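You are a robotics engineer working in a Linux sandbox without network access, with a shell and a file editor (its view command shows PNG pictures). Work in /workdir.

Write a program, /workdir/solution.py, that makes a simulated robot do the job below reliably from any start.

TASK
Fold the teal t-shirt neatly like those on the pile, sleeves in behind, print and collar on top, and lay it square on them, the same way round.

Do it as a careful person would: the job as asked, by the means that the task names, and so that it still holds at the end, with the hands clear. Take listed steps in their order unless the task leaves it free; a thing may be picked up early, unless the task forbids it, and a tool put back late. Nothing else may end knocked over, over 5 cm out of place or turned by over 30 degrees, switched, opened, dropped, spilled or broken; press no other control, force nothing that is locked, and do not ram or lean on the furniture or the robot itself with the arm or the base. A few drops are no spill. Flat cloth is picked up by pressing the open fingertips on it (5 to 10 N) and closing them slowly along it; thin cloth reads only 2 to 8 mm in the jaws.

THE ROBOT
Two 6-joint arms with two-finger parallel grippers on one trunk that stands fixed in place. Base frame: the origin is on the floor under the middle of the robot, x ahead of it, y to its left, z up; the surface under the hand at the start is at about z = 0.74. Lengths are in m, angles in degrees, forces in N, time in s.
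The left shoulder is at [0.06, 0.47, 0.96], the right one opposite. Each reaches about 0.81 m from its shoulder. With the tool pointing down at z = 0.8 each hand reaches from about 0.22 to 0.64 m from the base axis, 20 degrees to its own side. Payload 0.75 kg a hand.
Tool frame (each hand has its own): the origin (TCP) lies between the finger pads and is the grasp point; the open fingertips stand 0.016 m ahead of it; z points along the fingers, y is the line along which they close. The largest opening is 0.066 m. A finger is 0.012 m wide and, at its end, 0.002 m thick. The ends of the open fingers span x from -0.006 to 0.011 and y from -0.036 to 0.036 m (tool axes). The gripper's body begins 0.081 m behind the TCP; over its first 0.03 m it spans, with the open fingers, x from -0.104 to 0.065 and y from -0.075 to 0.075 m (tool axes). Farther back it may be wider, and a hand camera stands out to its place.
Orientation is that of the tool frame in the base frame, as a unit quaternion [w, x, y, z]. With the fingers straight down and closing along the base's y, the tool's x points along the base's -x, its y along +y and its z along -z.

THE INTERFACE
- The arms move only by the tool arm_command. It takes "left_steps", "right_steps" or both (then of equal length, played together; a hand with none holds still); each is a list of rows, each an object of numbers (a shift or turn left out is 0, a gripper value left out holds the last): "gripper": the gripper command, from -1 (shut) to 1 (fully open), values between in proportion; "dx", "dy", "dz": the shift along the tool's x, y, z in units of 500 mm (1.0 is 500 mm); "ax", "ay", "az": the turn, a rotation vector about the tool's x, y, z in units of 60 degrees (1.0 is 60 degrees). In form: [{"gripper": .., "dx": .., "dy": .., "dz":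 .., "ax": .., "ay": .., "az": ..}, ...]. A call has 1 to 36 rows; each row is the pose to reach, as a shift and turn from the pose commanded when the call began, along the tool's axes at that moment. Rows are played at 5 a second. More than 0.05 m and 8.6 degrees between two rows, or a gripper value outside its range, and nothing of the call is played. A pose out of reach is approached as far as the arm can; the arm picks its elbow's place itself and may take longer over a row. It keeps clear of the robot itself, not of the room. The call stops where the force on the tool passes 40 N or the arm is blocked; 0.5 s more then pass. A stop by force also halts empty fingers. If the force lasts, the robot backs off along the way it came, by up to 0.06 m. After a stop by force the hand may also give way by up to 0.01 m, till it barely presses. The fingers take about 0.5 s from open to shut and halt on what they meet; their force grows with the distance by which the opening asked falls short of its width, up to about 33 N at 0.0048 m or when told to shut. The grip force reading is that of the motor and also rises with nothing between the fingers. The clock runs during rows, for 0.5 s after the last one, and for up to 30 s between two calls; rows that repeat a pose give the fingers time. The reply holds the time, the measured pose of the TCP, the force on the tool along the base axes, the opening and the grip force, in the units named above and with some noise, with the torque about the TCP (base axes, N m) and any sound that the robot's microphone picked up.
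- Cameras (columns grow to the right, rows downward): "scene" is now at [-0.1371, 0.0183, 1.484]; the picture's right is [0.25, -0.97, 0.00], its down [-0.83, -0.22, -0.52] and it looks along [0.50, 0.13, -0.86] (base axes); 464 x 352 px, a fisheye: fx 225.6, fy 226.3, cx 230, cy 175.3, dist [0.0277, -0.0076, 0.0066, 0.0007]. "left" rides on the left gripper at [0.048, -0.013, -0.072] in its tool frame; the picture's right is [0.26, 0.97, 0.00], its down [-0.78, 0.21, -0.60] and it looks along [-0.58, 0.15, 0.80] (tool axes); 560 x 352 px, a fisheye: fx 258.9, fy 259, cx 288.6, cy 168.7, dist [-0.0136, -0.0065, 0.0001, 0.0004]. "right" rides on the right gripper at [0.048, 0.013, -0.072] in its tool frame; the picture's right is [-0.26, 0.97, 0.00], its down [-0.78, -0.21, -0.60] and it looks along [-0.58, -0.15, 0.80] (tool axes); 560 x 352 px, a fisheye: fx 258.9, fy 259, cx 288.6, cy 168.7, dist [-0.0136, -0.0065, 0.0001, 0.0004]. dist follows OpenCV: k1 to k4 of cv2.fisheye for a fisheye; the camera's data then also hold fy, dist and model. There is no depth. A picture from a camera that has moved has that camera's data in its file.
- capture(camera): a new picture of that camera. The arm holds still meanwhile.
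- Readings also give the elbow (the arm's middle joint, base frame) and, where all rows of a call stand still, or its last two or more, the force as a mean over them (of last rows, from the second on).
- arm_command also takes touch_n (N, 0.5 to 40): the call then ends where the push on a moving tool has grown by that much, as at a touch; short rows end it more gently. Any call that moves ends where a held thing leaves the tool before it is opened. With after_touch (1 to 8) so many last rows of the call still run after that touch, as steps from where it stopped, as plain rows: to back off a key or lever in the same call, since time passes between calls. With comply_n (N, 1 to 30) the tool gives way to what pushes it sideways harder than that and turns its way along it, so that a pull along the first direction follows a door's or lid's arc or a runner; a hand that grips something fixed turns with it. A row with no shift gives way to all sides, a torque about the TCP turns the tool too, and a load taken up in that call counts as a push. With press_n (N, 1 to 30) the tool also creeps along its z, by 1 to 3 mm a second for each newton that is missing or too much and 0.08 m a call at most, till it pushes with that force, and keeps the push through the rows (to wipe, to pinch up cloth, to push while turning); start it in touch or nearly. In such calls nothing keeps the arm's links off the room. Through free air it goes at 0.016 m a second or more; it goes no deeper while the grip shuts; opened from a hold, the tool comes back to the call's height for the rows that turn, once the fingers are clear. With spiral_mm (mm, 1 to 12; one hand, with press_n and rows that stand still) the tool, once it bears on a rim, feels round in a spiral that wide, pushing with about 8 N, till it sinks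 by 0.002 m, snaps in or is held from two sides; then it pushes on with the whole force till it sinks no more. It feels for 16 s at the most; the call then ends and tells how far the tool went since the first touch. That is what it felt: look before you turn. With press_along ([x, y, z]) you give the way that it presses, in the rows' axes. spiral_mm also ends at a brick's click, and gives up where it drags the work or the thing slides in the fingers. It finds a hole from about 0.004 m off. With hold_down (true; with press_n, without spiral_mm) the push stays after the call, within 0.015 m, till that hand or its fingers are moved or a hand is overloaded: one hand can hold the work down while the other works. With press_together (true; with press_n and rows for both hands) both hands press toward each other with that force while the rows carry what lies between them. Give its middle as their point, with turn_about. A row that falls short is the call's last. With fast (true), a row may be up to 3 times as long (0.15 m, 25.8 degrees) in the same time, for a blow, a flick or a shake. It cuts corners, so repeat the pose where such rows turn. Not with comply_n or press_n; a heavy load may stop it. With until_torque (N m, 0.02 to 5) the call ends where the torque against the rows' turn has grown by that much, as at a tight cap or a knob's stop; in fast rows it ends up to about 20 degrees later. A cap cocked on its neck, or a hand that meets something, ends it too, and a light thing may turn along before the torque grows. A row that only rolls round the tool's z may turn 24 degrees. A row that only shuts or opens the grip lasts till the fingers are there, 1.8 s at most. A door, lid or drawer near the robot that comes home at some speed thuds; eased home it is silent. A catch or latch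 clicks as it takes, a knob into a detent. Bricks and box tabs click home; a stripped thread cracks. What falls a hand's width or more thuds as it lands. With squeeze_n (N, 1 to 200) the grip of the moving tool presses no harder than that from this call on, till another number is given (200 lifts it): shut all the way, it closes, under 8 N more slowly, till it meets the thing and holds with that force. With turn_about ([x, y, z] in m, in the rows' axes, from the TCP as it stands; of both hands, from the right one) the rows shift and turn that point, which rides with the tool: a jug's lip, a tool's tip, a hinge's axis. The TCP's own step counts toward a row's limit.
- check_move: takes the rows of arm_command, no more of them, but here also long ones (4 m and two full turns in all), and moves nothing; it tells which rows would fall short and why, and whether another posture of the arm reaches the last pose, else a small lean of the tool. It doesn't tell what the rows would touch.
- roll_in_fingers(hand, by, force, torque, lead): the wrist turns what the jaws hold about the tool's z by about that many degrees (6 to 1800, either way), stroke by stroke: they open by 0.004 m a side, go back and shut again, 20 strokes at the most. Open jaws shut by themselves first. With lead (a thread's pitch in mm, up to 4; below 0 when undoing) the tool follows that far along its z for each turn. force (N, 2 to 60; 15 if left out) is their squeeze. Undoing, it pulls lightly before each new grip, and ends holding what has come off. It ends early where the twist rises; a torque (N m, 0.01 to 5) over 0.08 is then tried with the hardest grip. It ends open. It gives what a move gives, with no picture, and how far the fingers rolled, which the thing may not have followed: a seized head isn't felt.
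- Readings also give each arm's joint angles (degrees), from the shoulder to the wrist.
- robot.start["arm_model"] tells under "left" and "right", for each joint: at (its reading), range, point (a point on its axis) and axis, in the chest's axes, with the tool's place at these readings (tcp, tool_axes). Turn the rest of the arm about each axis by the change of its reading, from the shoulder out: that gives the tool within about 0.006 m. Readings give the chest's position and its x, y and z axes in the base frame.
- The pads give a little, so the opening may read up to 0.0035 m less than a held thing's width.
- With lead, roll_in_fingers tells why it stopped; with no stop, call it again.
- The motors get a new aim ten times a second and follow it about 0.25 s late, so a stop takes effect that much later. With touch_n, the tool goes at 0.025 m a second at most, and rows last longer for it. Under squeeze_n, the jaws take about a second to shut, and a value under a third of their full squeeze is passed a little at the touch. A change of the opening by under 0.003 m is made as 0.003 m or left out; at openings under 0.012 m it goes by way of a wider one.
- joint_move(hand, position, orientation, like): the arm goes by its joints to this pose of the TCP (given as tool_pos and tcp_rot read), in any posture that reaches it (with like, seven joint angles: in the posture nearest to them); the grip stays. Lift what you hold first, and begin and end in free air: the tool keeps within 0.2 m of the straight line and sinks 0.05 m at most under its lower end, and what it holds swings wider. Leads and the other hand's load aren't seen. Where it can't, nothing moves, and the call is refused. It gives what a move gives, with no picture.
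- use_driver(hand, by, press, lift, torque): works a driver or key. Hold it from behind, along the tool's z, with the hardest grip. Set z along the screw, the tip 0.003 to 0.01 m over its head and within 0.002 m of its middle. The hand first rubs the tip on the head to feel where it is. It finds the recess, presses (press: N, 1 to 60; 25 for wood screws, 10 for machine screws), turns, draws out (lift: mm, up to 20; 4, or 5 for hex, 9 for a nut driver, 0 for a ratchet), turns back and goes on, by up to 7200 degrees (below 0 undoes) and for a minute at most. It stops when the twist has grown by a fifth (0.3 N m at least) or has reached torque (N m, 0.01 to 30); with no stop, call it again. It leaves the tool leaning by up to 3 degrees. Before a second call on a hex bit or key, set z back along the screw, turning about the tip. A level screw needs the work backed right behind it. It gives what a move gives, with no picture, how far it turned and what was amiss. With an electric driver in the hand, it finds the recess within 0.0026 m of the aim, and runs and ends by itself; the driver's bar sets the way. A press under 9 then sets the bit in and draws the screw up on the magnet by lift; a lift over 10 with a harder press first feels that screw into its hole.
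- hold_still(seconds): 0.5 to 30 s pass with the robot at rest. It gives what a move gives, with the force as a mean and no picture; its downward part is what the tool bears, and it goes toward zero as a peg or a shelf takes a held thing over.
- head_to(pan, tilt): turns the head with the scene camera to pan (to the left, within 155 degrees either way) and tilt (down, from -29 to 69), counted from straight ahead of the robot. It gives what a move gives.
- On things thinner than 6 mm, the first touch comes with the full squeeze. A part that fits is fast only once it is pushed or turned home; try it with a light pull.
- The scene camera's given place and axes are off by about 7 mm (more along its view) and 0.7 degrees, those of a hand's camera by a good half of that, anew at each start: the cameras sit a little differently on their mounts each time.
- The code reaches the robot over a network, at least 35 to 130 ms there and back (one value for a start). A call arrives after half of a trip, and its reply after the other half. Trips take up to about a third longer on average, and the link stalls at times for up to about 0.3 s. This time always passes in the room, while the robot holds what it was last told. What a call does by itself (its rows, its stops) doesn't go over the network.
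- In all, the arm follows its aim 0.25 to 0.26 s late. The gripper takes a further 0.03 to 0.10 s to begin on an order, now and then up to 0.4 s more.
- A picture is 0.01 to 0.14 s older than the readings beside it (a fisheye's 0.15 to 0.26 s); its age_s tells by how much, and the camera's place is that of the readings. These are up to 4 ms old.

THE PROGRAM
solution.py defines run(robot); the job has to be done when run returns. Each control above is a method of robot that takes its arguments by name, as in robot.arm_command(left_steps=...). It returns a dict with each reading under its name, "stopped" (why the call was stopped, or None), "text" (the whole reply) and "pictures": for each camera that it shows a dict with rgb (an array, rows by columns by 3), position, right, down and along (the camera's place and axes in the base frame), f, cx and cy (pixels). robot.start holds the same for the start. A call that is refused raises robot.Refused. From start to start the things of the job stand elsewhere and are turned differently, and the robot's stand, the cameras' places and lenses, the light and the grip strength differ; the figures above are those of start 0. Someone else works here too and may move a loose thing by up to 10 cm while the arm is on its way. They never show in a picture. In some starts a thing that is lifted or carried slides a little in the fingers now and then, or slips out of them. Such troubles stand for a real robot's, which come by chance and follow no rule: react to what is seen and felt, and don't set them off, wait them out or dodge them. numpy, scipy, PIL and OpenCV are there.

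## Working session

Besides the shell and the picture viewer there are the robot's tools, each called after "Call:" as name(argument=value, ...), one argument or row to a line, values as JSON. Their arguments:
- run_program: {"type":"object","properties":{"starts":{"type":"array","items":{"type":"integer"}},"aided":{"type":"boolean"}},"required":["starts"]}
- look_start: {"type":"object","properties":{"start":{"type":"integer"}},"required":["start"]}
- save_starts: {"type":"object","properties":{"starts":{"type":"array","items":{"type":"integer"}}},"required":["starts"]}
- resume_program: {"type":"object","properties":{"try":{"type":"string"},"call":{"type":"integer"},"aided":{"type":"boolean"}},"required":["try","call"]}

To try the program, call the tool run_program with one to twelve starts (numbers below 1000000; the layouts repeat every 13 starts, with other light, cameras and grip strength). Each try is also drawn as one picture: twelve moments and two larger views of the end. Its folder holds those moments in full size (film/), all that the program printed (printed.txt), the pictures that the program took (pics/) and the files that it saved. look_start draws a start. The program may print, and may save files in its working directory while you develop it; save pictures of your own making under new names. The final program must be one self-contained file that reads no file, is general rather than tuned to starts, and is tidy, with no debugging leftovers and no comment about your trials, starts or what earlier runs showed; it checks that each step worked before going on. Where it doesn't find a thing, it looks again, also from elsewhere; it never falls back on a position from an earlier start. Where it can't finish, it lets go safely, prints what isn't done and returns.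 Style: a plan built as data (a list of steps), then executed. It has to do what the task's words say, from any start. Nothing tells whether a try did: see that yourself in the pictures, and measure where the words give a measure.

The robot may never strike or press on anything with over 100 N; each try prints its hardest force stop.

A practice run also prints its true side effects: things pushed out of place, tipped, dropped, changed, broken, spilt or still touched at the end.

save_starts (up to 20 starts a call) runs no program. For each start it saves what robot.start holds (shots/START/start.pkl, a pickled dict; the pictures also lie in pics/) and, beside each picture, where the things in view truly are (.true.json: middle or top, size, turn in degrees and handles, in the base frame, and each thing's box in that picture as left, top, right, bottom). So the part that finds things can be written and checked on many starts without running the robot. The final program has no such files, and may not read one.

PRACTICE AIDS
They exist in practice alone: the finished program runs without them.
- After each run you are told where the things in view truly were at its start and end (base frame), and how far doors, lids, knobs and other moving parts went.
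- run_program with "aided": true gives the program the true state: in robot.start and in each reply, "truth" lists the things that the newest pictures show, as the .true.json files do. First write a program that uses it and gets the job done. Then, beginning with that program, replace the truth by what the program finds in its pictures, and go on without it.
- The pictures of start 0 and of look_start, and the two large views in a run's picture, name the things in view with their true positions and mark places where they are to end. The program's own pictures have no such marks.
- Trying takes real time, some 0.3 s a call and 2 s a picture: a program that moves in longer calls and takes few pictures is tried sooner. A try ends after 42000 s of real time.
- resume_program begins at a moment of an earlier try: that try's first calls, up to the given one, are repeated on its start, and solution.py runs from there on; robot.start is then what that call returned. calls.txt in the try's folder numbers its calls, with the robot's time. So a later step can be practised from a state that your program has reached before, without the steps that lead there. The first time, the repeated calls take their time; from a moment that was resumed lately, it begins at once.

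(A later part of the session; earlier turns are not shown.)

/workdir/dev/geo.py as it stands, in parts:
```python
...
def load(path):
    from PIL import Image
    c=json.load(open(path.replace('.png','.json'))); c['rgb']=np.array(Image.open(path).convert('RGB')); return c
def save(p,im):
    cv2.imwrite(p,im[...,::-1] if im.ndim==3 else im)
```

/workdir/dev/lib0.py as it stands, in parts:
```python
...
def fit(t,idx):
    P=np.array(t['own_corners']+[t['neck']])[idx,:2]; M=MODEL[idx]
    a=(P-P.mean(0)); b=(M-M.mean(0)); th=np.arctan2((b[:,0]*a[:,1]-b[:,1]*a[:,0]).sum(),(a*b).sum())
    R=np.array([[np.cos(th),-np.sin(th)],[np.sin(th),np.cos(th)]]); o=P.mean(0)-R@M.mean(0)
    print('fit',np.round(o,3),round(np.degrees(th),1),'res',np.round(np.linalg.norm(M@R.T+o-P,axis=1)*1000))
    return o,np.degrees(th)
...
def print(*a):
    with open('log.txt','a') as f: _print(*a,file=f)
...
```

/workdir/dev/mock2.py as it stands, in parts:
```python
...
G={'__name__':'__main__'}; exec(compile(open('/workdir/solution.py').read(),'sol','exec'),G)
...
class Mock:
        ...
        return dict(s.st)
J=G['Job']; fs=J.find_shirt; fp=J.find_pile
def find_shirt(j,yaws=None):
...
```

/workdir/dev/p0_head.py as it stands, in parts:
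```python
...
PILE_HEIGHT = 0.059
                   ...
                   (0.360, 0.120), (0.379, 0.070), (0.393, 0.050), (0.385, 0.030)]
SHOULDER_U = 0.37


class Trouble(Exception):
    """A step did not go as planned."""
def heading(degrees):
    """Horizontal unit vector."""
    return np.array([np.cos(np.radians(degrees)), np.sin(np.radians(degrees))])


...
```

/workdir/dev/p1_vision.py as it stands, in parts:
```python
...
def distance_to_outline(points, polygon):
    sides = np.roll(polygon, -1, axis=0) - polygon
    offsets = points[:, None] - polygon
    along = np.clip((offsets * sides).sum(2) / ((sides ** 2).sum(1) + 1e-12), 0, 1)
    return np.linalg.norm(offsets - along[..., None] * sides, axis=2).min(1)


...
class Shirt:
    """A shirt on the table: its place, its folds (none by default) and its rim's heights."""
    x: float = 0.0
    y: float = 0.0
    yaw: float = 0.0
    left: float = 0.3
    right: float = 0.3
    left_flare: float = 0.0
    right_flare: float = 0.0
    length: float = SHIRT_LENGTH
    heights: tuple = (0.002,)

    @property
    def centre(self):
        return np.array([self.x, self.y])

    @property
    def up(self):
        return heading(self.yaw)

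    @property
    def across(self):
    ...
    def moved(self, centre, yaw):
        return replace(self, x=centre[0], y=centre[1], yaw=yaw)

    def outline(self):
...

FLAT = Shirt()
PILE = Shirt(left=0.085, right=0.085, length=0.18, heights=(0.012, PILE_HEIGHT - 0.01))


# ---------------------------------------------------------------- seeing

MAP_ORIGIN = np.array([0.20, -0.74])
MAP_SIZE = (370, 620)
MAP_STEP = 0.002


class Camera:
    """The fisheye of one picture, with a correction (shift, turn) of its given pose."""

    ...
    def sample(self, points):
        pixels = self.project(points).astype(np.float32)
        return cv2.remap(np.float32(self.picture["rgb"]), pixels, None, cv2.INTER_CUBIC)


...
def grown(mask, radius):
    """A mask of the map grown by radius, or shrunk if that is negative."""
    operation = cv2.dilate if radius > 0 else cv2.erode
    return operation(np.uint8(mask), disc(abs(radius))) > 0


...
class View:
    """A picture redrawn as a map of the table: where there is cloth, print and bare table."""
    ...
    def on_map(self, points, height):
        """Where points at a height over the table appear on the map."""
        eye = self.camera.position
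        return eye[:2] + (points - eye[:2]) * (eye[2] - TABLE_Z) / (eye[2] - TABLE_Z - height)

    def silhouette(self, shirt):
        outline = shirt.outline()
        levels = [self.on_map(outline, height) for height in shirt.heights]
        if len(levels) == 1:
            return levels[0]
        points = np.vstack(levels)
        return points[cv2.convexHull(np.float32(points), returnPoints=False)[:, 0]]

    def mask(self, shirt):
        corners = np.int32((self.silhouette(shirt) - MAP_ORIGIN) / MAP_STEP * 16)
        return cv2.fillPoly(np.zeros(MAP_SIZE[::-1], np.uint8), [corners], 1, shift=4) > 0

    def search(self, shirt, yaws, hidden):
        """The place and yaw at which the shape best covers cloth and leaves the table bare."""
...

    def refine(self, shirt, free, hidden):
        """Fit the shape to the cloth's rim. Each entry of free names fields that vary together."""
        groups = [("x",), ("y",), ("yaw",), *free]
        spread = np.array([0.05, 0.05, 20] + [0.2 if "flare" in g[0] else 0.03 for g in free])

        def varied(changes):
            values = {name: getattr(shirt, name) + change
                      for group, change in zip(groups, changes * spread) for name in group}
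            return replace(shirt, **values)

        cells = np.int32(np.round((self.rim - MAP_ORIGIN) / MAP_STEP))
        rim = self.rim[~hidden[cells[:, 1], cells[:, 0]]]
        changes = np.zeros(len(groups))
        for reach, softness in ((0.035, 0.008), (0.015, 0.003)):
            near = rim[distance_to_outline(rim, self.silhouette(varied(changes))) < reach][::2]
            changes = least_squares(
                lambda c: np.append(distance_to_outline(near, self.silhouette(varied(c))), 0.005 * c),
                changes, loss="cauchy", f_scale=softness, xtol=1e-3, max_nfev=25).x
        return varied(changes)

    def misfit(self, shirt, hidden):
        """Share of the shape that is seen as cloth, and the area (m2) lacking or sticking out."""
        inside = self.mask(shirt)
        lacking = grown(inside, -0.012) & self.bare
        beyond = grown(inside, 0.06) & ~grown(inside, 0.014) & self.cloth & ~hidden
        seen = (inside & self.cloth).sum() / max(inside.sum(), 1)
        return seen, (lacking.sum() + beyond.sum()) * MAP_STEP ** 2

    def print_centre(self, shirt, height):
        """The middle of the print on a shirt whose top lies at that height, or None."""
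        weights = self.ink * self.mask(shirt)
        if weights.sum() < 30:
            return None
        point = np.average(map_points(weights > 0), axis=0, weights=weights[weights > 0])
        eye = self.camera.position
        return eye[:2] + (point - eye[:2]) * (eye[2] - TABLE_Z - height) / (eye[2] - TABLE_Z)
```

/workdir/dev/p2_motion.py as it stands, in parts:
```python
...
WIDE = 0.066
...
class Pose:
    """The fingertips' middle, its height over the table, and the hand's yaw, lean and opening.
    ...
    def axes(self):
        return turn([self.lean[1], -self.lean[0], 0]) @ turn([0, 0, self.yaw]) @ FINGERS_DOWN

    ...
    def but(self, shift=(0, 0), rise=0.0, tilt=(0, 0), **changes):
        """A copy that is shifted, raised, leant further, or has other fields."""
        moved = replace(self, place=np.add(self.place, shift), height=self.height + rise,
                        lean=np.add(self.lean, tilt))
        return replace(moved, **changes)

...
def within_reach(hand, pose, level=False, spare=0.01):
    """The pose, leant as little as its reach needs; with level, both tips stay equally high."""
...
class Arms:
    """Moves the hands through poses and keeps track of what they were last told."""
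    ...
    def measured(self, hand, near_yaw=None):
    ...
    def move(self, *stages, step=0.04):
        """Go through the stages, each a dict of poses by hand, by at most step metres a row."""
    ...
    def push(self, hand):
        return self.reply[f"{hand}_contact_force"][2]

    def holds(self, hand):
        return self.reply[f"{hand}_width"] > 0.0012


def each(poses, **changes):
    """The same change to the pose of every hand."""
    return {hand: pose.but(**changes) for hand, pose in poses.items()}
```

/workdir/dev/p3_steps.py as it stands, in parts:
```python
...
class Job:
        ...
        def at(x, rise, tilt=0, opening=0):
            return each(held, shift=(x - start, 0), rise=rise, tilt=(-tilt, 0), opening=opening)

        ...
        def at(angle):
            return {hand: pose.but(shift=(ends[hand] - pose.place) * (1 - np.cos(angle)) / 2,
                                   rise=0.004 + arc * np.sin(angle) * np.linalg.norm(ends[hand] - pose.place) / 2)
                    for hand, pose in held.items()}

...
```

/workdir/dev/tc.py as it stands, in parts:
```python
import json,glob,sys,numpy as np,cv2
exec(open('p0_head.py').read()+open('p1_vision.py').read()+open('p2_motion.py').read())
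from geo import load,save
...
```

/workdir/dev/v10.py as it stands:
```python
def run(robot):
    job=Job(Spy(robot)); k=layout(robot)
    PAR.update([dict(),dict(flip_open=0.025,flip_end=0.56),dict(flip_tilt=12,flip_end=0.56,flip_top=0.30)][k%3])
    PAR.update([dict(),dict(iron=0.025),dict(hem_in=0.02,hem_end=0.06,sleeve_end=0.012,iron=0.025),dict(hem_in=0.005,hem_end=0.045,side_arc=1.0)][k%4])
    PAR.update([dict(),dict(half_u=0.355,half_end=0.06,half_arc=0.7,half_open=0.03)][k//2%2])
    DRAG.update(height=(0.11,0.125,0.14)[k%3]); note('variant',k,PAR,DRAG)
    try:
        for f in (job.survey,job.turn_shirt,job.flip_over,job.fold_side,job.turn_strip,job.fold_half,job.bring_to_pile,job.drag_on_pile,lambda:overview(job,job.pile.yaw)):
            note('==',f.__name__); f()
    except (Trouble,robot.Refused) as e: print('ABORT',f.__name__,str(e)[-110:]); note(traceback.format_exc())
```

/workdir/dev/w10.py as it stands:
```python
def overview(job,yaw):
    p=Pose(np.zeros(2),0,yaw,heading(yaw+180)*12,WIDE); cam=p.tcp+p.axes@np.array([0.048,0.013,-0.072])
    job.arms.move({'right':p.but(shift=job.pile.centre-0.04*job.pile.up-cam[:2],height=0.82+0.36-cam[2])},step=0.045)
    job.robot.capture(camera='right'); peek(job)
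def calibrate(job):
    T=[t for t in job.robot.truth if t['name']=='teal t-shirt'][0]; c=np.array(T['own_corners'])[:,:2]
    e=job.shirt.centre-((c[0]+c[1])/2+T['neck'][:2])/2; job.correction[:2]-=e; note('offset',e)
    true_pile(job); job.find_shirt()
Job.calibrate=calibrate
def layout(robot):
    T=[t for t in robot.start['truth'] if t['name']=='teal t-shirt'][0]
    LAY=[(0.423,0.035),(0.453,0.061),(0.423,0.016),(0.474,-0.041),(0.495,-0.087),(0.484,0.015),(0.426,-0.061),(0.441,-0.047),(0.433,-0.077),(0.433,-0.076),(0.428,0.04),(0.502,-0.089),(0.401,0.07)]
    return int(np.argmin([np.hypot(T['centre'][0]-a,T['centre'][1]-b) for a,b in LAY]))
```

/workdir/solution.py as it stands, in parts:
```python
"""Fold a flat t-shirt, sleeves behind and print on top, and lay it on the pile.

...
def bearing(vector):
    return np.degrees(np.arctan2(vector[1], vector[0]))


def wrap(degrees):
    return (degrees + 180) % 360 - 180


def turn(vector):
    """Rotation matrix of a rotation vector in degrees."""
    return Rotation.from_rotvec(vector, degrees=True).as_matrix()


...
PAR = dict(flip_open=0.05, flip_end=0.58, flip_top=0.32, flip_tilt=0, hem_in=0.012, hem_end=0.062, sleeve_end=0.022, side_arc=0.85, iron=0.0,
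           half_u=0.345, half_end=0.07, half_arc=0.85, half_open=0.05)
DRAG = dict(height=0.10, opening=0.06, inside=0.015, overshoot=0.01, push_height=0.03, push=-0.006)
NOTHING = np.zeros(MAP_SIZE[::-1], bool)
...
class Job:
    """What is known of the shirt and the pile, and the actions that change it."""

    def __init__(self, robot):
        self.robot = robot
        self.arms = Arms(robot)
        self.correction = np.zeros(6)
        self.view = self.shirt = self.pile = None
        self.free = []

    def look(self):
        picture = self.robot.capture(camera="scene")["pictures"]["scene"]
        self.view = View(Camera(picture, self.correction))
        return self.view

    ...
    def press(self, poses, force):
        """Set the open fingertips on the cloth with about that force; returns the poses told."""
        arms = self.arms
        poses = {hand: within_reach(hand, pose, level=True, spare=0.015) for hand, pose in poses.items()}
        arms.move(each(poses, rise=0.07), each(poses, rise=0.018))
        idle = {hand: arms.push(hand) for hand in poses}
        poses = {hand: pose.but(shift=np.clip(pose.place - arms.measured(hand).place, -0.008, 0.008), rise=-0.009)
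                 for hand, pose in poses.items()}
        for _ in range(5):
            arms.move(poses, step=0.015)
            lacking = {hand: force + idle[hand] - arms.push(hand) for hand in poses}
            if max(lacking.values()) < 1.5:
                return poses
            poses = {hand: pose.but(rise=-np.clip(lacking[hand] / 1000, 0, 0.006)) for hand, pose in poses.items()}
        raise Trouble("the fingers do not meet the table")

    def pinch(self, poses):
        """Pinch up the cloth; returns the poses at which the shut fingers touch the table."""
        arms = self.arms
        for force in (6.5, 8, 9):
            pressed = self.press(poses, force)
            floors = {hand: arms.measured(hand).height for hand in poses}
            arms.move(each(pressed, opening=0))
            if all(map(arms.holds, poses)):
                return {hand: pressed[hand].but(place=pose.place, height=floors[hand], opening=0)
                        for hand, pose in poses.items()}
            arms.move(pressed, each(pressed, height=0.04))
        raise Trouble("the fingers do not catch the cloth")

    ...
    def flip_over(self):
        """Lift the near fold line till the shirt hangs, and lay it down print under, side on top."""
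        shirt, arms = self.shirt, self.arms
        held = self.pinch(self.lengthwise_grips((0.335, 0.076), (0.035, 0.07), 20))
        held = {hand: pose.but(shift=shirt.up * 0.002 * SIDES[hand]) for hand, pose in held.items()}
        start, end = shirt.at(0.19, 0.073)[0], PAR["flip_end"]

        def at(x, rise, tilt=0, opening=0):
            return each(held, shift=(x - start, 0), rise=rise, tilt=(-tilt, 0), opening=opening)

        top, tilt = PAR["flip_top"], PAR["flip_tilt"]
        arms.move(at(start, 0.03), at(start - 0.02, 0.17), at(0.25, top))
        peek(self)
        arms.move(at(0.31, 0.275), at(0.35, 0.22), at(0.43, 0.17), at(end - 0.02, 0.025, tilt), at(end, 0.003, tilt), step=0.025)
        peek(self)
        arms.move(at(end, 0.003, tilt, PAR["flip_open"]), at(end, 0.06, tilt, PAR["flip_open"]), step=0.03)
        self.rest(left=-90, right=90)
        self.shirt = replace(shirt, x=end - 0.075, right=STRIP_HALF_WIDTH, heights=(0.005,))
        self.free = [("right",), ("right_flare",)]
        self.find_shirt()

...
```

```bash
cd /workdir/dev; mkdir -p old12; cp p0_head.py p1_vision.py p2_motion.py p3_steps.py wbase.py w10.py v10.py mock2.py old12/
python3 - <<'E'
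s=open('p1_vision.py').read()
s=s.replace('''    """A shirt on the table: its place, its folds (none by default) and its rim's heights."""''','''    """A shirt on the table: its place, its folds (none by default) and its rim's heights.

    Each entry of free names fields that vary together when the shape is fitted to a picture.
    """''')
s=s.replace('''    heights: tuple = (0.002,)

''','''    heights: tuple = (0.002,)
    free: tuple = ()

''')
s=s.replace('''FLAT = Shirt()
PILE = Shirt(left=0.085, right=0.085, length=0.18, heights=(0.012, PILE_HEIGHT - 0.01))
''','''FLAT = Shirt()
ONE_SIDE_IN = Shirt(right=HALF_WIDTH, heights=(0.005,), free=(("right",), ("right_flare",)))
STRIP = Shirt(left=HALF_WIDTH, right=HALF_WIDTH, heights=(0.008,),
              free=(("left", "right"), ("left_flare", "right_flare")))
PACKET = Shirt(left=HALF_WIDTH, right=HALF_WIDTH, length=0.19, heights=(0.012,),
               free=(("left", "right"), ("length",)))
PILE = Shirt(left=0.085, right=0.085, length=0.18, heights=(0.012, PILE_HEIGHT - 0.01))
''')
s=s.replace('''    def refine(self, shirt, free, hidden):
        """Fit the shape to the cloth's rim. Each entry of free names fields that vary together."""
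        groups = [("x",), ("y",), ("yaw",), *free]
        spread = np.array([0.05, 0.05, 20] + [0.2 if "flare" in g[0] else 0.03 for g in free])
''','''    def refine(self, shirt, hidden):
        """Fit the shape to the cloth's rim."""
        groups = [("x",), ("y",), ("yaw",), *shirt.free]
        spread = np.array([0.05, 0.05, 20] + [0.2 if "flare" in g[0] else 0.03 for g in shirt.free])
''')
a=s.index('    def print_centre(')
s=s[:a]+'''    def fit(self, shirt, yaws, hidden):
        """The shape where it is seen; where its width is free, other widths are tried as well."""
        for change in (0, -0.02, 0.02) if shirt.free else (0,):
            guess = replace(shirt, **{name: getattr(shirt, name) + change
                                      for group in shirt.free[:1] for name in group})
            found = self.refine(self.search(guess, yaws, hidden), hidden)
            seen, wrong = self.misfit(found, hidden)
            if seen > LEAST_SEEN and wrong < MOST_WRONG:
                return found
        raise Trouble("the cloth is not seen in the shape that it should have")

    def corner(self, near, direction):
        """The point of the cloth's rim about a place that lies farthest in a direction."""
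        points = self.rim[np.linalg.norm(self.rim - near, axis=1) < 0.04]
        if len(points) < 10:
            return near
        reach = points @ direction
        return points[reach > reach.max() - 0.003].mean(0)

    def change_since(self, earlier):
        """The area (m2) that has turned from cloth to bare table, or back."""
        gone = grown(earlier.cloth, -0.008) & self.bare
        come = grown(earlier.bare, -0.008) & self.cloth
        return (gone | come).sum() * MAP_STEP ** 2

    def ink_patch(self, centre, yaw, height, size):
        """A square of the print's map at a height; rows run along the yaw, columns across it."""
        steps = np.arange(-size / 2, size / 2 + 1e-6, MAP_STEP)
        points = centre + steps[:, None, None] * heading(yaw) + steps[:, None] * heading(yaw + 90)
        cells = (self.on_map(points, height) - MAP_ORIGIN) / MAP_STEP
        return cv2.remap(np.float32(self.ink), np.float32(cells), None, cv2.INTER_LINEAR)

    def find_print(self, pattern, near, height):
        """The middle and yaw of the print that lies about a place, at that height."""
        def match(yaw):
            patch = self.ink_patch(near, yaw, height, PRINT_SIZE + 0.14)
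            _, score, _, place = cv2.minMaxLoc(cv2.matchTemplate(patch, pattern, cv2.TM_CCOEFF_NORMED))
            across, up = np.array(place) * MAP_STEP - 0.07
            return score, yaw, near + up * heading(yaw) + across * heading(yaw + 90)

        _, rough, _ = max(map(match, range(-180, 180, 8)))
        score, yaw, centre = max(map(match, range(rough - 7, rough + 8)))
        if score < LEAST_LIKENESS:
            raise Trouble("the print is not seen")
        return centre, yaw
'''
s=s.replace('''MAP_STEP = 0.002
''','''MAP_STEP = 0.002
LEAST_SEEN = 0.5
MOST_WRONG = 0.005
LEAST_LIKENESS = 0.4
''')
open('p1_vision.py','w').write(s)
s=open('p0_head.py').read()
s=s.replace('SHOULDER_U = 0.37\n','HALF_WIDTH = 0.086\nPRINT_U = 0.275\nPRINT_SIZE = 0.14\n')
open('p0_head.py','w').write(s)
E
cat > tp.py <<'E'
import json,glob,sys,re,time,numpy as np,cv2
exec(open('p0_head.py').read()+open('p1_vision.py').read()+open('p2_motion.py').read())
from geo import load,save
NOTHING=np.zeros(MAP_SIZE[::-1],bool)
ims=[]
for run in sorted(glob.glob('/workdir/runs/012*')):
    fs=sorted(glob.glob(run+'/pics/*_scene.png')); L=open(run+'/log.txt').read()
    e=np.array(re.search(r'offset \[\s*(\S+)\s+(\S+?)\s*\]',L).groups(),float); cor=np.zeros(6); cor[:2]=-e
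    V=lambda i: View(Camera(load(fs[i]),cor))
    v=V(3); s=v.fit(FLAT,range(70,110,8),NOTHING); pat=v.ink_patch(s.at(PRINT_U,0),s.yaw,0.002,PRINT_SIZE)
    v=V(1); s=v.fit(FLAT,range(-40,40,8),NOTHING); p=v.fit(PILE,range(-45,45,9),grown(v.mask(s),0.01))
    t=time.time(); c,yaw=v.find_print(pat,p.centre,PILE_HEIGHT); t=time.time()-t
    T=np.array(re.search(r'PILE (\S+) (\S+) (\S+)',L).groups(),float); R=np.array([heading(T[2]),heading(T[2]+90)])
    sc=lambda v,c,yaw,h: round(float(cv2.matchTemplate(v.ink_patch(c,yaw,h,PRINT_SIZE),pat,cv2.TM_CCOEFF_NORMED)[0,0]),2)
    out=[run[-2:],'sil',np.round(R@(p.centre-T[:2]),3),round(p.yaw-T[2],1),'print',np.round(R@(c-T[:2]),3),yaw-T[2],sc(v,c,yaw,PILE_HEIGHT)]
    row=[pat,v.ink_patch(c,yaw,PILE_HEIGHT,PRINT_SIZE)]
    for i in (13,14):
        if len(fs)>14:
            v=V(i); c2,y2=v.find_print(pat,p.centre,0.08); out+=['|',np.round(R@(c2-c),3),y2-yaw,sc(v,c2,y2,0.08)]; row.append(v.ink_patch(c2,y2,0.08,PRINT_SIZE))
        else: row.append(pat*0)
    print(*out); ims.append(np.vstack([r[::-1,::-1] for r in row]))
save('t.png',cv2.resize(np.uint8(np.clip(np.hstack(ims)*400,0,255)),None,fx=1.5,fy=1.5))
E
python3 tp.py
```

```text
39 sil [-0.015  0.005] -1.1 print [-0.017  0.005] 0.0 0.98 | [-0.012  0.01 ] 8 0.95 | [-0.01  0.01] 10 0.95
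40 sil [-0.011 -0.001] -0.8 print [-0.019 -0.007] 1.0 0.98 | [ 0.004 -0.004] -2 0.9 | [ 0.005 -0.006] 4 0.96
41 sil [-0.023  0.005] -2.1 print [-0.029  0.001] 0.0 0.97 | [-0.024  0.001] 2 0.95 | [-0.024  0.002] 4 0.94
42 sil [-0.012  0.   ] -1.0 print [-0.02  0.  ] 1.0 0.96 | [-0.014 -0.009] -20 0.9 | [-0.013 -0.01 ] -13 0.91
43 sil [-0.01  -0.002] -0.3 print [-0.008 -0.002] 4.0 0.96 | [-0.006 -0.01 ] -2 0.93 | [-0.003 -0.008] 2 0.94
44 sil [-0.011 -0.006] -0.3 print [-0.022 -0.002] 2.0 0.98 | [-0.011 -0.023] -4 0.85 | [-0.008 -0.02 ] -2 0.89
45 sil [-0.017  0.002] -0.3 print [-0.021  0.004] 1.0 0.97
46 sil [-0.013  0.003] -0.5 print [-0.017 -0.003] 2.0 0.97
47 sil [-0.012 -0.004] -1.2 print [-0.019 -0.008] 1.0 0.97
48 sil [-0.012  0.004] -0.9 print [-0.02   0.003] 1.0 0.97
49 sil [-0.012 -0.004] -0.3 print [-0.024 -0.009] 1.0 0.96 | [-0.016 -0.013] -2 0.93 | [-0.014 -0.012] 0 0.95
50 sil [-0.006  0.01 ] -0.1 print [-0.001 -0.001] 4.0 0.96
```

View /workdir/dev/t.png

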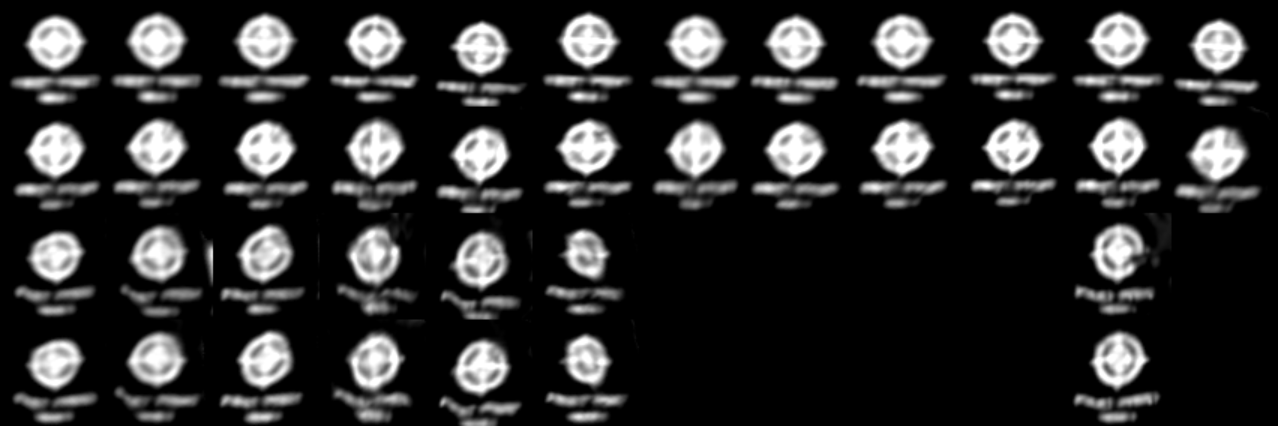

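```bash
cd /workdir/dev; cat > tq.py <<'E'
import json,glob,sys,re,time,numpy as np,cv2
exec(open('p0_head.py').read()+open('p1_vision.py').read()+open('p2_motion.py').read())
from geo import load,save
NOTHING=np.zeros(MAP_SIZE[::-1],bool)
ims=[]
for k in (42,43,50,49):
    run=f'/workdir/runs/012_start{k}'
    fs=sorted(glob.glob(run+'/pics/*_scene.png')); L=open(run+'/log.txt').read()
    e=np.array(re.search(r'offset \[\s*(\S+)\s+(\S+?)\s*\]',L).groups(),float); cor=np.zeros(6); cor[:2]=-e
    cam=Camera(load(fs[3]),cor); v=View(cam); s=v.fit(FLAT,range(70,110,8),NOTHING); print(s.x,s.y,s.yaw,v.misfit(s,NOTHING))
    g=np.arange(0.26,-0.26,-0.0012); P=s.centre+g[:,None,None]*s.up+g[:,None]*s.across
    im=np.uint8(np.clip(cam.sample(np.dstack([P,np.full(P.shape[:2],0.744)]))*1.2,0,255))
    o=s.outline()-s.centre; cv2.polylines(im,[np.int32(np.c_[0.26-o@s.across,0.26-o@s.up]/0.0012)],True,(255,0,0)); ims.append(im)
save('t.png',np.hstack(ims))
E
python3 tq.py
```

```text
0.4555669742086298 0.024312491284676864 89.1878669935185 (np.float64(0.9720785935884177), np.float64(4e-06))
0.45324671680192286 0.02306918557188762 92.22237341489442 (np.float64(0.9110486891385767), np.float64(0.002124))
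0.4731223317261256 0.030054660840158794 93.57508374526736 (np.float64(0.9081757073628264), np.float64(0.002876))
0.45805062425999066 0.02416135553202691 90.61202162151386 (np.float64(0.9916047687410274), np.float64(0.0))
```

View /workdir/dev/t.png

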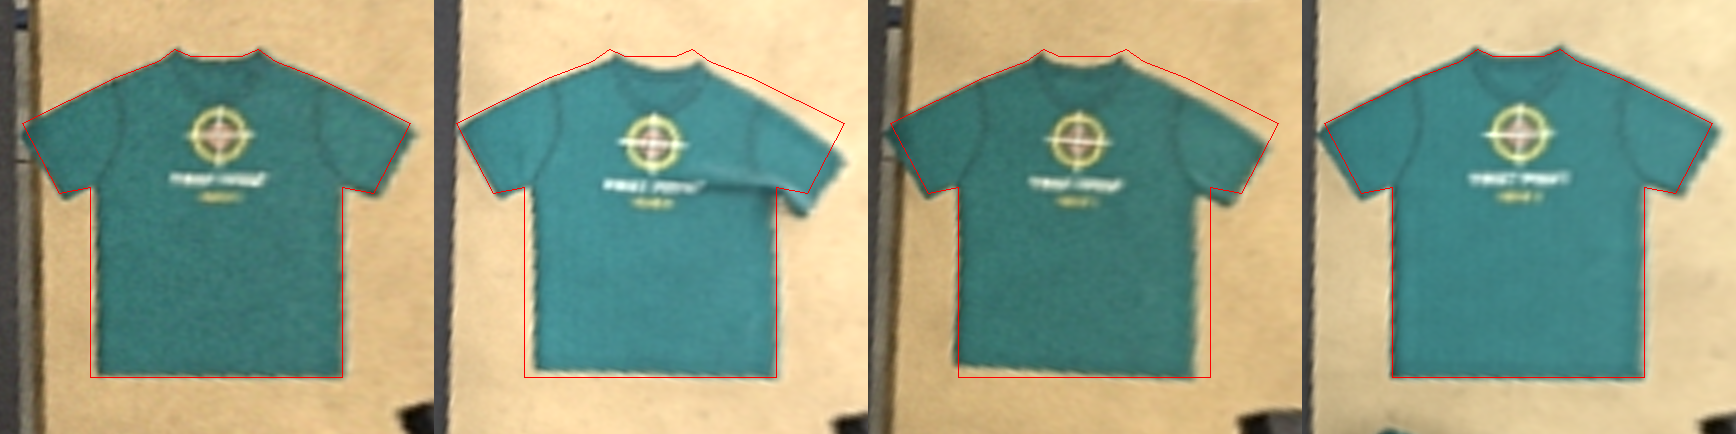

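```bash
cd /workdir/dev; cat > p0_head.py <<'E'
"""Fold a flat t-shirt, sleeves behind and print on top, and lay it square on the pile.

The shirt is slid sideways and laid over on its print, which folds the first side in. The second
side and then the upper half are folded over, so that print and collar come on top again, and
the packet is drawn by one corner up on to the pile. The head's camera checks every step.

Shirt coordinates: u runs from the hem to the collar, v to the left of that; metres, degrees.
"""
from contextlib import suppress
from dataclasses import dataclass, replace
from typing import Callable

import cv2
import numpy as np
from scipy.ndimage import binary_fill_holes
from scipy.optimize import least_squares
from scipy.spatial.transform import Rotation

TABLE_Z = 0.742
PILE_HEIGHT = 0.059
PACKET_HEIGHT = 0.022
SHIRT_LENGTH = 0.385
SHIRT_LEFT_HALF = [(0.0, 0.151), (0.228, 0.151), (0.220, 0.188), (0.304, 0.233),
                   (0.360, 0.120), (0.379, 0.070), (0.393, 0.050), (0.385, 0.030)]
HEM_CORNER, SLEEVE_TIP = SHIRT_LEFT_HALF[0], SHIRT_LEFT_HALF[3]
HALF_WIDTH = 0.086
PRINT_U = 0.275
PRINT_SIZE = 0.14


E
sed -n '/^class Trouble/,$p' old12/p0_head.py >> p0_head.py
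python3 - <<'E'
s=open('p1_vision.py').read()
s=s.replace('''        beyond = grown(inside, 0.06) & ~grown(inside, 0.014) & self.cloth & ~hidden
''','''        _, pieces = cv2.connectedComponents(np.uint8(self.cloth & ~hidden))
        joined = np.isin(pieces, pieces[inside]) & (pieces > 0)
        beyond = joined & ~grown(inside, 0.014)
''')
s=s.replace('''MAP_STEP = 0.002
''','''MAP_STEP = 0.002
NOTHING = np.zeros(MAP_SIZE[::-1], bool)
''')
s=s.replace('''        for reach, softness in ((0.035, 0.008), (0.015, 0.003)):
            near = rim[distance_to_outline(rim, self.silhouette(varied(changes))) < reach][::2]
''','''        for reach, softness in ((0.035, 0.008), (0.015, 0.003)):
            near = rim[distance_to_outline(rim, self.silhouette(varied(changes))) < reach][::2]
''')
open('p1_vision.py','w').write(s)
E
cat > p3_steps.py <<'E'
# ---------------------------------------------------------------- the job

SIDES = {"left": 1, "right": -1}
HEAD_POSES = [(-10, 52), (-24, 48), (6, 48)]
TRIES = 4
MOVED_AREA = 0.004
PILE_MIDDLE = 0.012

# Where the fingertips go while the shirt is laid over: x, and height.
FLIP_WAY = [(0.235, 0.32), (0.255, 0.305), (0.28, 0.28), (0.32, 0.225), (0.345, 0.205),
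            (0.43, 0.15), (0.57, 0.025), (0.59, 0.003)]
PAR = dict(flip_collar=0.095, flip_hem=0.086, flip_lean=24, cuff_u=0.019, cuff_v=0.033, cuff_open=0.04, cuff_more=0.064,
           hem_in=0.012, hem_more=0.031, side_open=0.05, side_iron=0.03, half_u=0.345, half_end=0.07, half_open=0.05, half_iron=0.0,
           drag_height=0.135, overshoot=-0.012)


class Job:
    """What is known of the shirt and the pile, and the actions that change it.

    An action returns the shirt as it should lie afterwards; a check looks whether it does.
    """

    def __init__(self, robot):
        self.robot = robot
        self.troubles = (Trouble, robot.Refused)
        self.arms = Arms(robot)
        self.correction = np.zeros(6)
        self.waiting = {}
        self.head = self.view = self.shirt = self.pile = self.pattern = self.pile_print = None

    def carry_out(self, step):
        """Do a step and check it; after a trouble, try anew if the shirt is still as it was."""
        for tries_left in reversed(range(TRIES)):
            before, waiting = self.shirt, self.waiting
            try:
                expected = step.action(self)
                self.park(step.waiting)
                self.from_any_side(step.check, expected)
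                return
            except self.troubles as trouble:
                if not tries_left or before is None:
                    raise
                print(f"Could not {step.what}: {trouble}. Trying again.")
                self.let_go()
                self.park(waiting)
                self.from_any_side(Job.see_shirt, self.shirt)

    # ------------------------------------------------------------ looking

    def look(self):
        return View(Camera(self.robot.capture(camera="scene")["pictures"]["scene"], self.correction))

    def from_any_side(self, check, expected):
        """Make a check in a new picture; if it fails, turn the head and look again."""
        for pose in HEAD_POSES:
            if pose != self.head:
                self.robot.head_to(pan=pose[0], tilt=pose[1])
                self.head = pose
            try:
                self.view = self.look()
                return check(self, expected)
            except Trouble:
                if pose == HEAD_POSES[-1]:
                    raise

    def see_shirt(self, expected):
        hidden = grown(self.view.mask(self.pile), 0.016)
        self.shirt = self.view.fit(expected, expected.yaw + np.arange(-32, 33, 8), hidden)

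    def see_pile(self):
        """Find the pile by its outline, and which way round it lies by its print."""
        view = self.view
        hidden = grown(view.mask(self.shirt), 0.01)
        rough = view.search(PILE, range(-45, 45, 9), hidden)
        self.pile_print = view.find_print(self.pattern, rough.centre, PILE_HEIGHT)
        self.pile = view.fit(PILE, [self.pile_print[1]], hidden)

    def see_everything(self, expected):
        shirt = self.shirt = self.view.fit(expected, range(-180, 180, 12), NOTHING)
        self.pattern = self.view.ink_patch(shirt.at(PRINT_U, 0), shirt.yaw, 0.002, PRINT_SIZE)
        self.see_pile()

    def see_turned(self, expected):
        """The hands turned the shirt about a known point, which tells how far the camera is off."""
        self.see_shirt(expected)
        miss = self.shirt.centre - expected.centre
        if np.linalg.norm(miss) > 0.06 or abs(self.shirt.yaw - expected.yaw) > 12:
            raise Trouble("the shirt did not go with the hands")
        gain = np.eye(2) - turn([0, 0, self.turned_by])[:2, :2]
        self.correction[:2] -= np.linalg.solve(gain.T @ gain + 0.04 * np.eye(2), gain.T @ miss)
        self.view = View(Camera(self.view.camera.picture, self.correction))
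        self.see_shirt(expected)

    def see_packet(self, expected):
        self.see_shirt(expected)
        self.see_pile()

    def see_on_pile(self, expected):
        centre, yaw = self.view.find_print(self.pattern, expected.centre, PILE_HEIGHT + PACKET_HEIGHT)
        self.error = centre - self.pile_print[0], wrap(yaw - self.pile_print[1])

    # ------------------------------------------------------------ handling cloth

    def park(self, poses):
        """Lift the hands and take them to where they hide nothing."""
        lifted = {hand: self.arms.aim[hand].but(height=max(self.arms.aim[hand].height, 0.1)) for hand in poses}
        self.arms.move(lifted, poses, step=0.048)
        self.waiting = poses

    def let_go(self):
        """Open the fingers where they are, then lift them."""
        for hand, pose in self.arms.aim.items():
            opened = pose.but(opening=max(pose.opening, 0.04))
            with suppress(*self.troubles):
                self.arms.move({hand: opened}, {hand: opened}, {hand: opened.but(height=max(pose.height, 0.15))})

    def hover(self, poses):
        """Bring the hands close over the cloth, and see that it still lies where it did."""
        poses = {hand: within_reach(hand, pose, level=True, spare=0.015) for hand, pose in poses.items()}
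        self.arms.move(each(poses, rise=0.09), each(poses, rise=0.018))
        if self.look().change_since(self.view) > MOVED_AREA:
            raise Trouble("something has been moved")
        return poses

    def press(self, poses, force):
        """Lower the hovering fingertips till they press with that force; returns the poses told."""
        arms = self.arms
        idle = {hand: np.clip(arms.push(hand), 2, 5) for hand in poses}
        poses = {hand: pose.but(shift=np.clip(pose.place - arms.measured(hand).place, -0.008, 0.008), rise=-0.004)
                 for hand, pose in poses.items()}
        for _ in range(8):
            arms.move(poses, step=0.015)
            lacking = {hand: force + idle[hand] - arms.push(hand) for hand in poses}
            if max(lacking.values()) < 1.5:
                return poses
            poses = {hand: pose.but(rise=-np.clip(lacking[hand] / 1200, 0, 0.004)) for hand, pose in poses.items()}
        raise Trouble("the fingers do not meet the table")

    def pinch(self, poses):
        """Pinch up the cloth; returns the poses at which the shut fingers touch the table."""
        arms, held = self.arms, {}
        poses = self.hover(poses)
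        for force in (6.5, 8, 9):
            pressed = self.press(poses, force)
            floors = {hand: arms.measured(hand).height for hand in poses}
            arms.move(each(pressed, opening=0))
            for hand in filter(arms.holds, pressed):
                held[hand] = poses.pop(hand).but(height=floors[hand], opening=0)
            if not poses:
                return held
            arms.move(each(poses, rise=0.004), each(poses, rise=0.04))
            poses = {hand: pose.but(shift=0.006 * heading(bearing(self.shirt.centre - pose.place)))
                     for hand, pose in poses.items()}
            arms.move(each(poses, rise=0.018))
        raise Trouble("the fingers do not catch the cloth")

    def carry(self, held, stages, step):
        """Carry pinched cloth through the stages; after a stop, lay it back the way it came."""
        try:
            self.arms.move(*stages, step=step)
        except Trouble:
            way = [held, *stages]
            gaps = [np.linalg.norm(stage["right"].tip - self.arms.aim["right"].tip) for stage in way]
            self.arms.move(*way[max(np.argmin(gaps) - 1, 0)::-1], step=step)
            raise

    def fold_over(self, held, ends, opening, stroke):
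        """Carry pinched cloth along arcs to the ends, let it go and stroke its edge flat."""
        def at(angle):
            spans = {hand: ends[hand] - pose.place for hand, pose in held.items()}
            return {hand: pose.but(shift=spans[hand] * (1 - np.cos(angle)) / 2,
                                   rise=0.004 + 0.425 * np.sin(angle) * np.linalg.norm(spans[hand]))
                    for hand, pose in held.items()}

        self.carry(held, list(map(at, np.linspace(0, np.pi, 11)[1:])), step=0.03)
        opened = each(at(np.pi), opening=opening)
        stroked = each(opened, shift=stroke * heading(bearing(ends["right"] - held["right"].place)))
        self.arms.move(opened, stroked, each(stroked, rise=0.06), step=0.02)

    def slide(self, way, holds, opening=0.04):
        """Press on the shirt at holds (u, v, the hand's yaw on it) and slide it along a way.

        The way lists the shirt's centre and yaw; two hands keep the cloth between them taut.
        """
        start = self.shirt

        def on(shirt, spread, heights):
            poses = {}
            for hand, (u, v, hand_yaw) in holds.items():
                place = shirt.centre + (shirt.at(u, v) - shirt.centre) * (1 + spread)
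                pose = Pose(place, heights[hand], shirt.yaw + hand_yaw, opening=opening)
                poses[hand] = within_reach(hand, pose, level=True, spare=0.015)
            return poses

        shirts, last = [], start
        for centre, yaw in way:
            count = max(abs(yaw - last.yaw) / 14, np.linalg.norm(centre - last.centre) / 0.07, 1)
            shirts += [start.moved(last.centre + (centre - last.centre) * share, last.yaw + (yaw - last.yaw) * share)
                       for share in np.linspace(0, 1, int(np.ceil(count)) + 1)[1:]]
            last = shirts[-1]
        pressed = self.press(self.hover(on(start, 0, dict.fromkeys(holds, 0.002))), 4.5)
        heights = {hand: pose.height + 0.002 for hand, pose in pressed.items()}
        stages = [on(shirt, 0.03 + 0.03 * (i + 1) / len(shirts), heights) for i, shirt in enumerate(shirts)]
        try:
            self.arms.move(*stages)
        finally:
            hand = next(iter(holds))
            self.shirt = replace(start, yaw=self.arms.aim[hand].yaw - holds[hand][2])
        self.arms.move(each(stages[-1], height=0.06), step=0.03)
        return last

    def lengthwise_grips(self, collar, hem, lean=0):
        """Both hands at places near collar and hem, closing across the shirt."""
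        shirt = self.shirt
        return {"left": Pose(collar, 0, shirt.yaw - 180, -lean * shirt.up),
                "right": Pose(hem, 0, shirt.yaw, lean * shirt.up)}

    # ------------------------------------------------------------ the actions

    def expect_flat_shirt(self):
        return FLAT

    def turn_shirt(self):
        """Draw the shirt to the left, then turn it, so that no part is pushed ahead of the hands."""
        yaw = self.shirt.yaw
        self.turned_by = 91.5 - yaw
        way = [(np.array([0.45, 0.06]), yaw + 0.1 * (93 - yaw)),
               (np.array([0.475, 0.06]), yaw + 0.5 * (93 - yaw)),
               (np.array([0.46, 0.02]), 93)]
        return self.slide(way, {"left": (0.27, 0.122, -10), "right": (0.10, -0.09, -30)})

    def flip_over(self):
        """Lift the near fold line till the shirt hangs, and lay it down print under, side on top."""
        shirt = self.shirt
        held = self.pinch(self.lengthwise_grips(shirt.at(0.335, PAR["flip_collar"]), shirt.at(0.035, PAR["flip_hem"]), PAR["flip_lean"]))
        held = {hand: pose.but(shift=shirt.up * 0.002 * SIDES[hand]) for hand, pose in held.items()}
        start = np.mean([pose.place[0] for pose in held.values()])
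        way = [(start, 0.03), (start - 0.02, 0.17), *FLIP_WAY]
        stages = [each(held, shift=(x - start, 0), rise=rise) for x, rise in way]
        self.carry(held, stages, step=0.03)
        opened = each(stages[-1], opening=0.05)
        self.arms.move(opened, each(opened, rise=0.06), step=0.03)
        return ONE_SIDE_IN.moved((way[-1][0] - HALF_WIDTH, shirt.y), shirt.yaw)

    def fold_side(self):
        """Fold the near side in by its sleeve and hem, to a fold at the right width from the first."""
        shirt, view = self.shirt, self.view
        up, across = shirt.up, shirt.across
        sleeve = view.corner(shirt.at(*SLEEVE_TIP), across + 0.3 * up) - PAR["cuff_u"] * up - PAR["cuff_v"] * across
        hem = view.corner(shirt.at(*HEM_CORNER), across - up) + 0.028 * up - PAR["hem_in"] * across
        grips = self.lengthwise_grips(sleeve, hem)
        grips["left"] = grips["left"].but(opening=PAR["cuff_open"])
        held = self.pinch(grips)
        ends = {"left": shirt.at(SLEEVE_TIP[0] - PAR["cuff_u"] + 0.002, shirt.side(-1, 0.29) + 3 * HALF_WIDTH - SLEEVE_TIP[1] + PAR["cuff_v"] + PAR["cuff_more"]),
                "right": shirt.at(0.027, shirt.side(-1, 0.03) + 3 * HALF_WIDTH - HEM_CORNER[1] + PAR["hem_in"] + PAR["hem_more"])}
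        self.fold_over(held, ends, PAR["side_open"], PAR["side_iron"])
        return STRIP.moved(shirt.centre, shirt.yaw)

    def turn_strip(self):
        centre, yaw = self.shirt.centre, self.shirt.yaw
        way = [((centre + [0.45, -0.02]) / 2, (yaw + 182) / 2), (np.array([0.45, 0.0]), 182)]
        return self.slide(way, {"left": (0.32, -0.05, -270), "right": (0.10, 0.045, -126)})

    def fold_half(self):
        """Fold the shoulders over to the hem, which brings the print on top."""
        shirt = self.shirt
        width = shirt.side(1, PAR["half_u"]) - 0.022
        held = self.pinch({hand: Pose(shirt.at(PAR["half_u"], -width * side), 0.003,
                                      shirt.yaw - 180 - 90 * side, 35 * side * shirt.across)
                           for hand, side in SIDES.items()})
        ends = {hand: shirt.at(PAR["half_end"], -(width + 0.003) * side) for hand, side in SIDES.items()}
        self.fold_over(held, ends, PAR["half_open"], PAR["half_iron"])
        return replace(PACKET.moved(shirt.at(0.1, 0), shirt.yaw - 180), left=shirt.left, right=shirt.right)

    def bring_to_pile(self):
        """Slide the packet to where its diagonal points at the pile's."""
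        pile, shirt = self.pile, self.shirt
        goal = pile.centre + pile.up * (0.23 + PILE_MIDDLE) + pile.across * 0.195
        hold = (shirt.bottom + shirt.length / 2 - 0.02, 0, 25)
        return self.slide([(goal, pile.yaw + 0.1 * (pile.yaw - shirt.yaw))], {"right": hold}, opening=WIDE)

    def draw_on_pile(self):
        """Pinch the packet's nearest corner, lift it and draw the packet over the pile."""
        pile, shirt = self.pile, self.shirt
        corner = shirt.at(shirt.bottom, -shirt.right)
        inward = heading(bearing(shirt.centre - corner))
        held = self.pinch({"right": Pose(corner + inward * 0.015, 0.003, bearing(inward) - 90, opening=0.06)})
        back = heading(bearing(inward) + pile.yaw - shirt.yaw)
        reach = np.linalg.norm(shirt.centre - corner) - 0.012 + PAR["overshoot"]
        end = {"right": Pose(pile.centre + pile.up * PILE_MIDDLE - back * reach, PILE_HEIGHT + 0.016, bearing(back) - 90, opening=0)}
        high = PAR["drag_height"]
        self.carry(held, [each(held, height=0.04), each(held, height=high), each(end, shift=back * 0.07, height=high), end], step=0.02)
        self.arms.move(each(end, opening=0.03), each(end, opening=0.03, height=0.16))
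        return shirt.moved(pile.centre, pile.yaw)


# ---------------------------------------------------------------- the plan

@dataclass(frozen=True)
class Step:
    """An action, where the hands wait after it, and the check that it worked."""
    what: str
    action: Callable
    waiting: dict
    check: Callable


def beside(left_yaw, right_yaw):
    return {"left": Pose(np.array([0.36, 0.31]), 0.15, left_yaw),
            "right": Pose(np.array([0.40, -0.25]), 0.17, right_yaw)}


def past_pile(left_yaw, right_yaw):
    return {**beside(left_yaw, right_yaw), "right": Pose(np.array([0.33, -0.52]), 0.2, right_yaw)}


ASTRIDE = {hand: Pose(np.array([0.42, 0.2 * side]), 0.12, -90 * side, (0, -25 * side))
           for hand, side in SIDES.items()}

PLAN = [
    Step("find the shirt and the pile", Job.expect_flat_shirt, past_pile(-10, -20), Job.see_everything),
    Step("turn the shirt sideways", Job.turn_shirt, beside(-90, 90), Job.see_turned),
    Step("lay it on its print with one side folded in", Job.flip_over, beside(-90, 90), Job.see_shirt),
    Step("fold the other side in", Job.fold_side, beside(-181, -36), Job.see_shirt),
    Step("turn its collar toward the robot", Job.turn_strip, ASTRIDE, Job.see_shirt),
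    Step("fold it in half", Job.fold_half, past_pile(-90, 20), Job.see_packet),
    Step("slide it up to the pile", Job.bring_to_pile, past_pile(-90, -30), Job.see_packet),
    Step("lay it on the pile", Job.draw_on_pile, past_pile(-90, -30), Job.see_on_pile),
]


def run(robot):
    job = Job(robot)
    for number, step in enumerate(PLAN):
        try:
            job.carry_out(step)
        except job.troubles as trouble:
            job.let_go()
            print(f"Stopped: {trouble}. Not done: {'; '.join(left.what for left in PLAN[number:])}.")
            return
    print("The shirt lies folded on the pile.")
E
cat > wdev.py <<'E'


import json,traceback
def note(*a):
    with open('log.txt','a') as f:
        print(*[(f"xy=({x.x:.3f},{x.y:.3f}) yaw={x.yaw:.1f} l={x.left:.3f} r={x.right:.3f} fl={x.left_flare:.3f} fr={x.right_flare:.3f} len={x.length:.3f}" if isinstance(x,Shirt) else np.round(x,4) if isinstance(x,(tuple,np.ndarray)) else x) for x in a],file=f)
class Spy:
    def __init__(s,r): s.r=r; s.start=r.start; s.Refused=r.Refused; s.truth=[]; s.n={'scene':0,'right':0,'left':0}; s.tag='look'
    def __getattr__(s,k): return getattr(s.r,k)
    def head_to(s,**k):
        s.n['scene']+=1; return s.r.head_to(**k)
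    def capture(s,camera):
        o=s.r.capture(camera=camera); s.truth=o.get('truth',[]); s.n[camera]+=1; note('PIC',camera,s.n[camera],s.tag); s.tag='look'
        for t in s.truth:
            if t['name']=='teal t-shirt' and camera=='scene': note('TRUTH',t['own_corners'],t['neck'],'top',t['top_z'])
        F=[(*t['centre'],t['yaw']+90) for t in sorted(s.truth,key=lambda t:-t['centre'][2]) if t['name'].startswith('folded')]
        if F: note('TOP',*F)
        if F and 'pile' not in s.n and F[0][2]>0.78: s.n['pile']=1; note('PILE',F[0][0],F[0][1],F[0][3])
        return o
def _wrap(cls,name,before=None,after=None):
    f=getattr(cls,name)
    def g(s,*a,**k):
        if before: before(s,*a,**k)
        try: r=f(s,*a,**k)
        except Exception as e:
            note('EXC',name,str(e)[-150:]); raise
        if after: after(s,r,*a,**k)
        return r
    setattr(cls,name,g)
_play=Arms.play
def play(s,rows):
    if PEEK and any(s.aim[h].opening==0 and rows[-1][h].opening>0 for h in rows[0]): s.robot.tag='held'; s.robot.capture(camera='scene')
    try: _play(s,rows)
    finally:
        note(f" t={s.reply['time_s']:.1f}",*[f"{h[0]} aim={np.round(rows[-1][h].place,3)} h={rows[-1][h].height:.3f} err={np.round((s.measured(h).tip-rows[-1][h].tip)*1000).astype(int)} Fz={s.reply[h+'_contact_force'][2]} w={s.reply[h+'_width']}" for h in rows[0]])
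Arms.play=play; PEEK=True
_wrap(Job,'carry_out',before=lambda s,step:note('==',step.action.__name__),after=lambda s,r,step:note('DONE',s.shirt,'| pile',s.pile,'cor',s.correction[:2],*getattr(s,'error',())))
_wrap(Job,'hover',before=lambda s,p:setattr(s.robot,'tag','hover'))
_wrap(View,'misfit',after=lambda s,r,shirt,h:note('fit',shirt,r))
_wrap(View,'change_since',after=lambda s,r,e:note('change',round(r,5)))
_wrap(View,'corner',after=lambda s,r,near,d:note('corner',r,r-near))
_wrap(View,'find_print',after=lambda s,r,*a:note('print',*r))
_wrap(Job,'carry'); _wrap(Job,'slide'); _wrap(Job,'pinch')
def overview(job):
    yaw=job.pile.yaw; p=Pose(np.zeros(2),0,yaw,heading(yaw+180)*12,WIDE); cam=p.tcp+p.axes@np.array([0.048,0.013,-0.072])
    job.arms.move({'right':p.but(shift=job.pile.centre-0.04*job.pile.up-cam[:2],height=0.82+0.36-cam[2])},step=0.045)
    job.robot.capture(camera='right')
JOBS=[]
_wrap(Job,'__init__',after=lambda s,r,robot:JOBS.append(s))
def layout(robot):
    T=[t for t in robot.start['truth'] if t['name']=='teal t-shirt'][0]
    LAY=[(0.423,0.035),(0.453,0.061),(0.423,0.016),(0.474,-0.041),(0.495,-0.087),(0.484,0.015),(0.426,-0.061),(0.441,-0.047),(0.433,-0.077),(0.433,-0.076),(0.428,0.04),(0.502,-0.089),(0.401,0.07)]
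    return int(np.argmin([np.hypot(T['centre'][0]-a,T['centre'][1]-b) for a,b in LAY]))
_run=run
def run(robot):
    k=layout(robot); variant(k); note('variant',k,PAR)
    _run(Spy(robot))
    if hasattr(JOBS[-1],'error'): overview(JOBS[-1])
E
cat > v13.py <<'E'
def variant(k):
    PAR.update([dict(),dict(cuff_u=0.01,cuff_v=0.02,cuff_more=0.055),dict(cuff_u=0.008,cuff_v=0.014,cuff_open=0.034,cuff_more=0.05)][k%3])
    PAR.update([dict(),dict(side_open=0.025),dict(side_open=0.025,side_iron=0.055),dict(side_iron=0.055)][k%4])
    PAR.update([dict(),dict(half_u=0.357,half_end=0.058)][k//2%2])
    PAR.update([dict(),dict(half_open=0.025,half_iron=0.03)][k//6%2])
E
cat > mk.sh <<'E'
#!/bin/bash
# mk.sh [variant file]: builds solution.py; without a variant, the plain program
cd /workdir/dev
if [ -n "$1" ]; then cat p0_head.py p1_vision.py p2_motion.py p3_steps.py wdev.py $1 > ../solution.py; else cat p0_head.py p1_vision.py p2_motion.py p3_steps.py > ../solution.py; fi
E
chmod +x mk.sh
python3 - <<'E'
s=open('mock2.py').read()
a=s.index("J=G['Job']")
s=s[:a]+'''J=G['Job']; View=G['View']; Cam=G['Camera']; cache={}
def look(j):
    if j.robot.k not in cache: cache[j.robot.k]=View(Cam(j.robot.start['pictures']['scene'],np.zeros(6)))
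    return cache[j.robot.k]
def see_shirt(j,e): j.shirt=e.moved(e.centre,91 if 80<e.yaw<100 else e.yaw)
sp=J.see_pile
J.look=look; J.see_shirt=see_shirt; J.see_pile=lambda j: j.pile or sp(j); View.corner=lambda s,n,d:n
G['PLAN'][:]=[G['replace'](s,check=see_shirt) if s.check.__name__ in ('see_shirt','see_turned','see_on_pile') else s for s in G['PLAN']]
os.chdir('/tmp')
for k in map(int,sys.argv[1:]):
    m=Mock(k); G['run'](m); print(k,'time',round(m.t),end='; ')
'''
open('mock2.py','w').write(s)
E
./mk.sh v13.py; python3 mock2.py 0 1 2 3 4 5 6 7 8 9 10 11 12 2>&1 | cut -c1-220; ls /workdir/runs/012_start39/pics | head -9; cat /workdir/runs/012_start39/calls.txt | head -5
```

```text
The shirt lies folded on the pile.
0 time 97; The shirt lies folded on the pile.
1 time 97; The shirt lies folded on the pile.
2 time 97; The shirt lies folded on the pile.
3 time 99; The shirt lies folded on the pile.
4 time 97; The shirt lies folded on the pile.
5 time 101; The shirt lies folded on the pile.
6 time 98; The shirt lies folded on the pile.
7 time 98; The shirt lies folded on the pile.
8 time 97; The shirt lies folded on the pile.
9 time 96; The shirt lies folded on the pile.
10 time 96; The shirt lies folded on the pile.
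11 time 99; The shirt lies folded on the pile.
12 time 98; 
000_left.json
000_left.png
000_right.json
000_right.png
000_scene.json
000_scene.png
002_scene.json
002_scene.png
003_scene.json
1 1.2 s head_to
2 1.4 s capture
3 1.8 s capture
4 4.2 s arm_command
5 5.2 s arm_command
```

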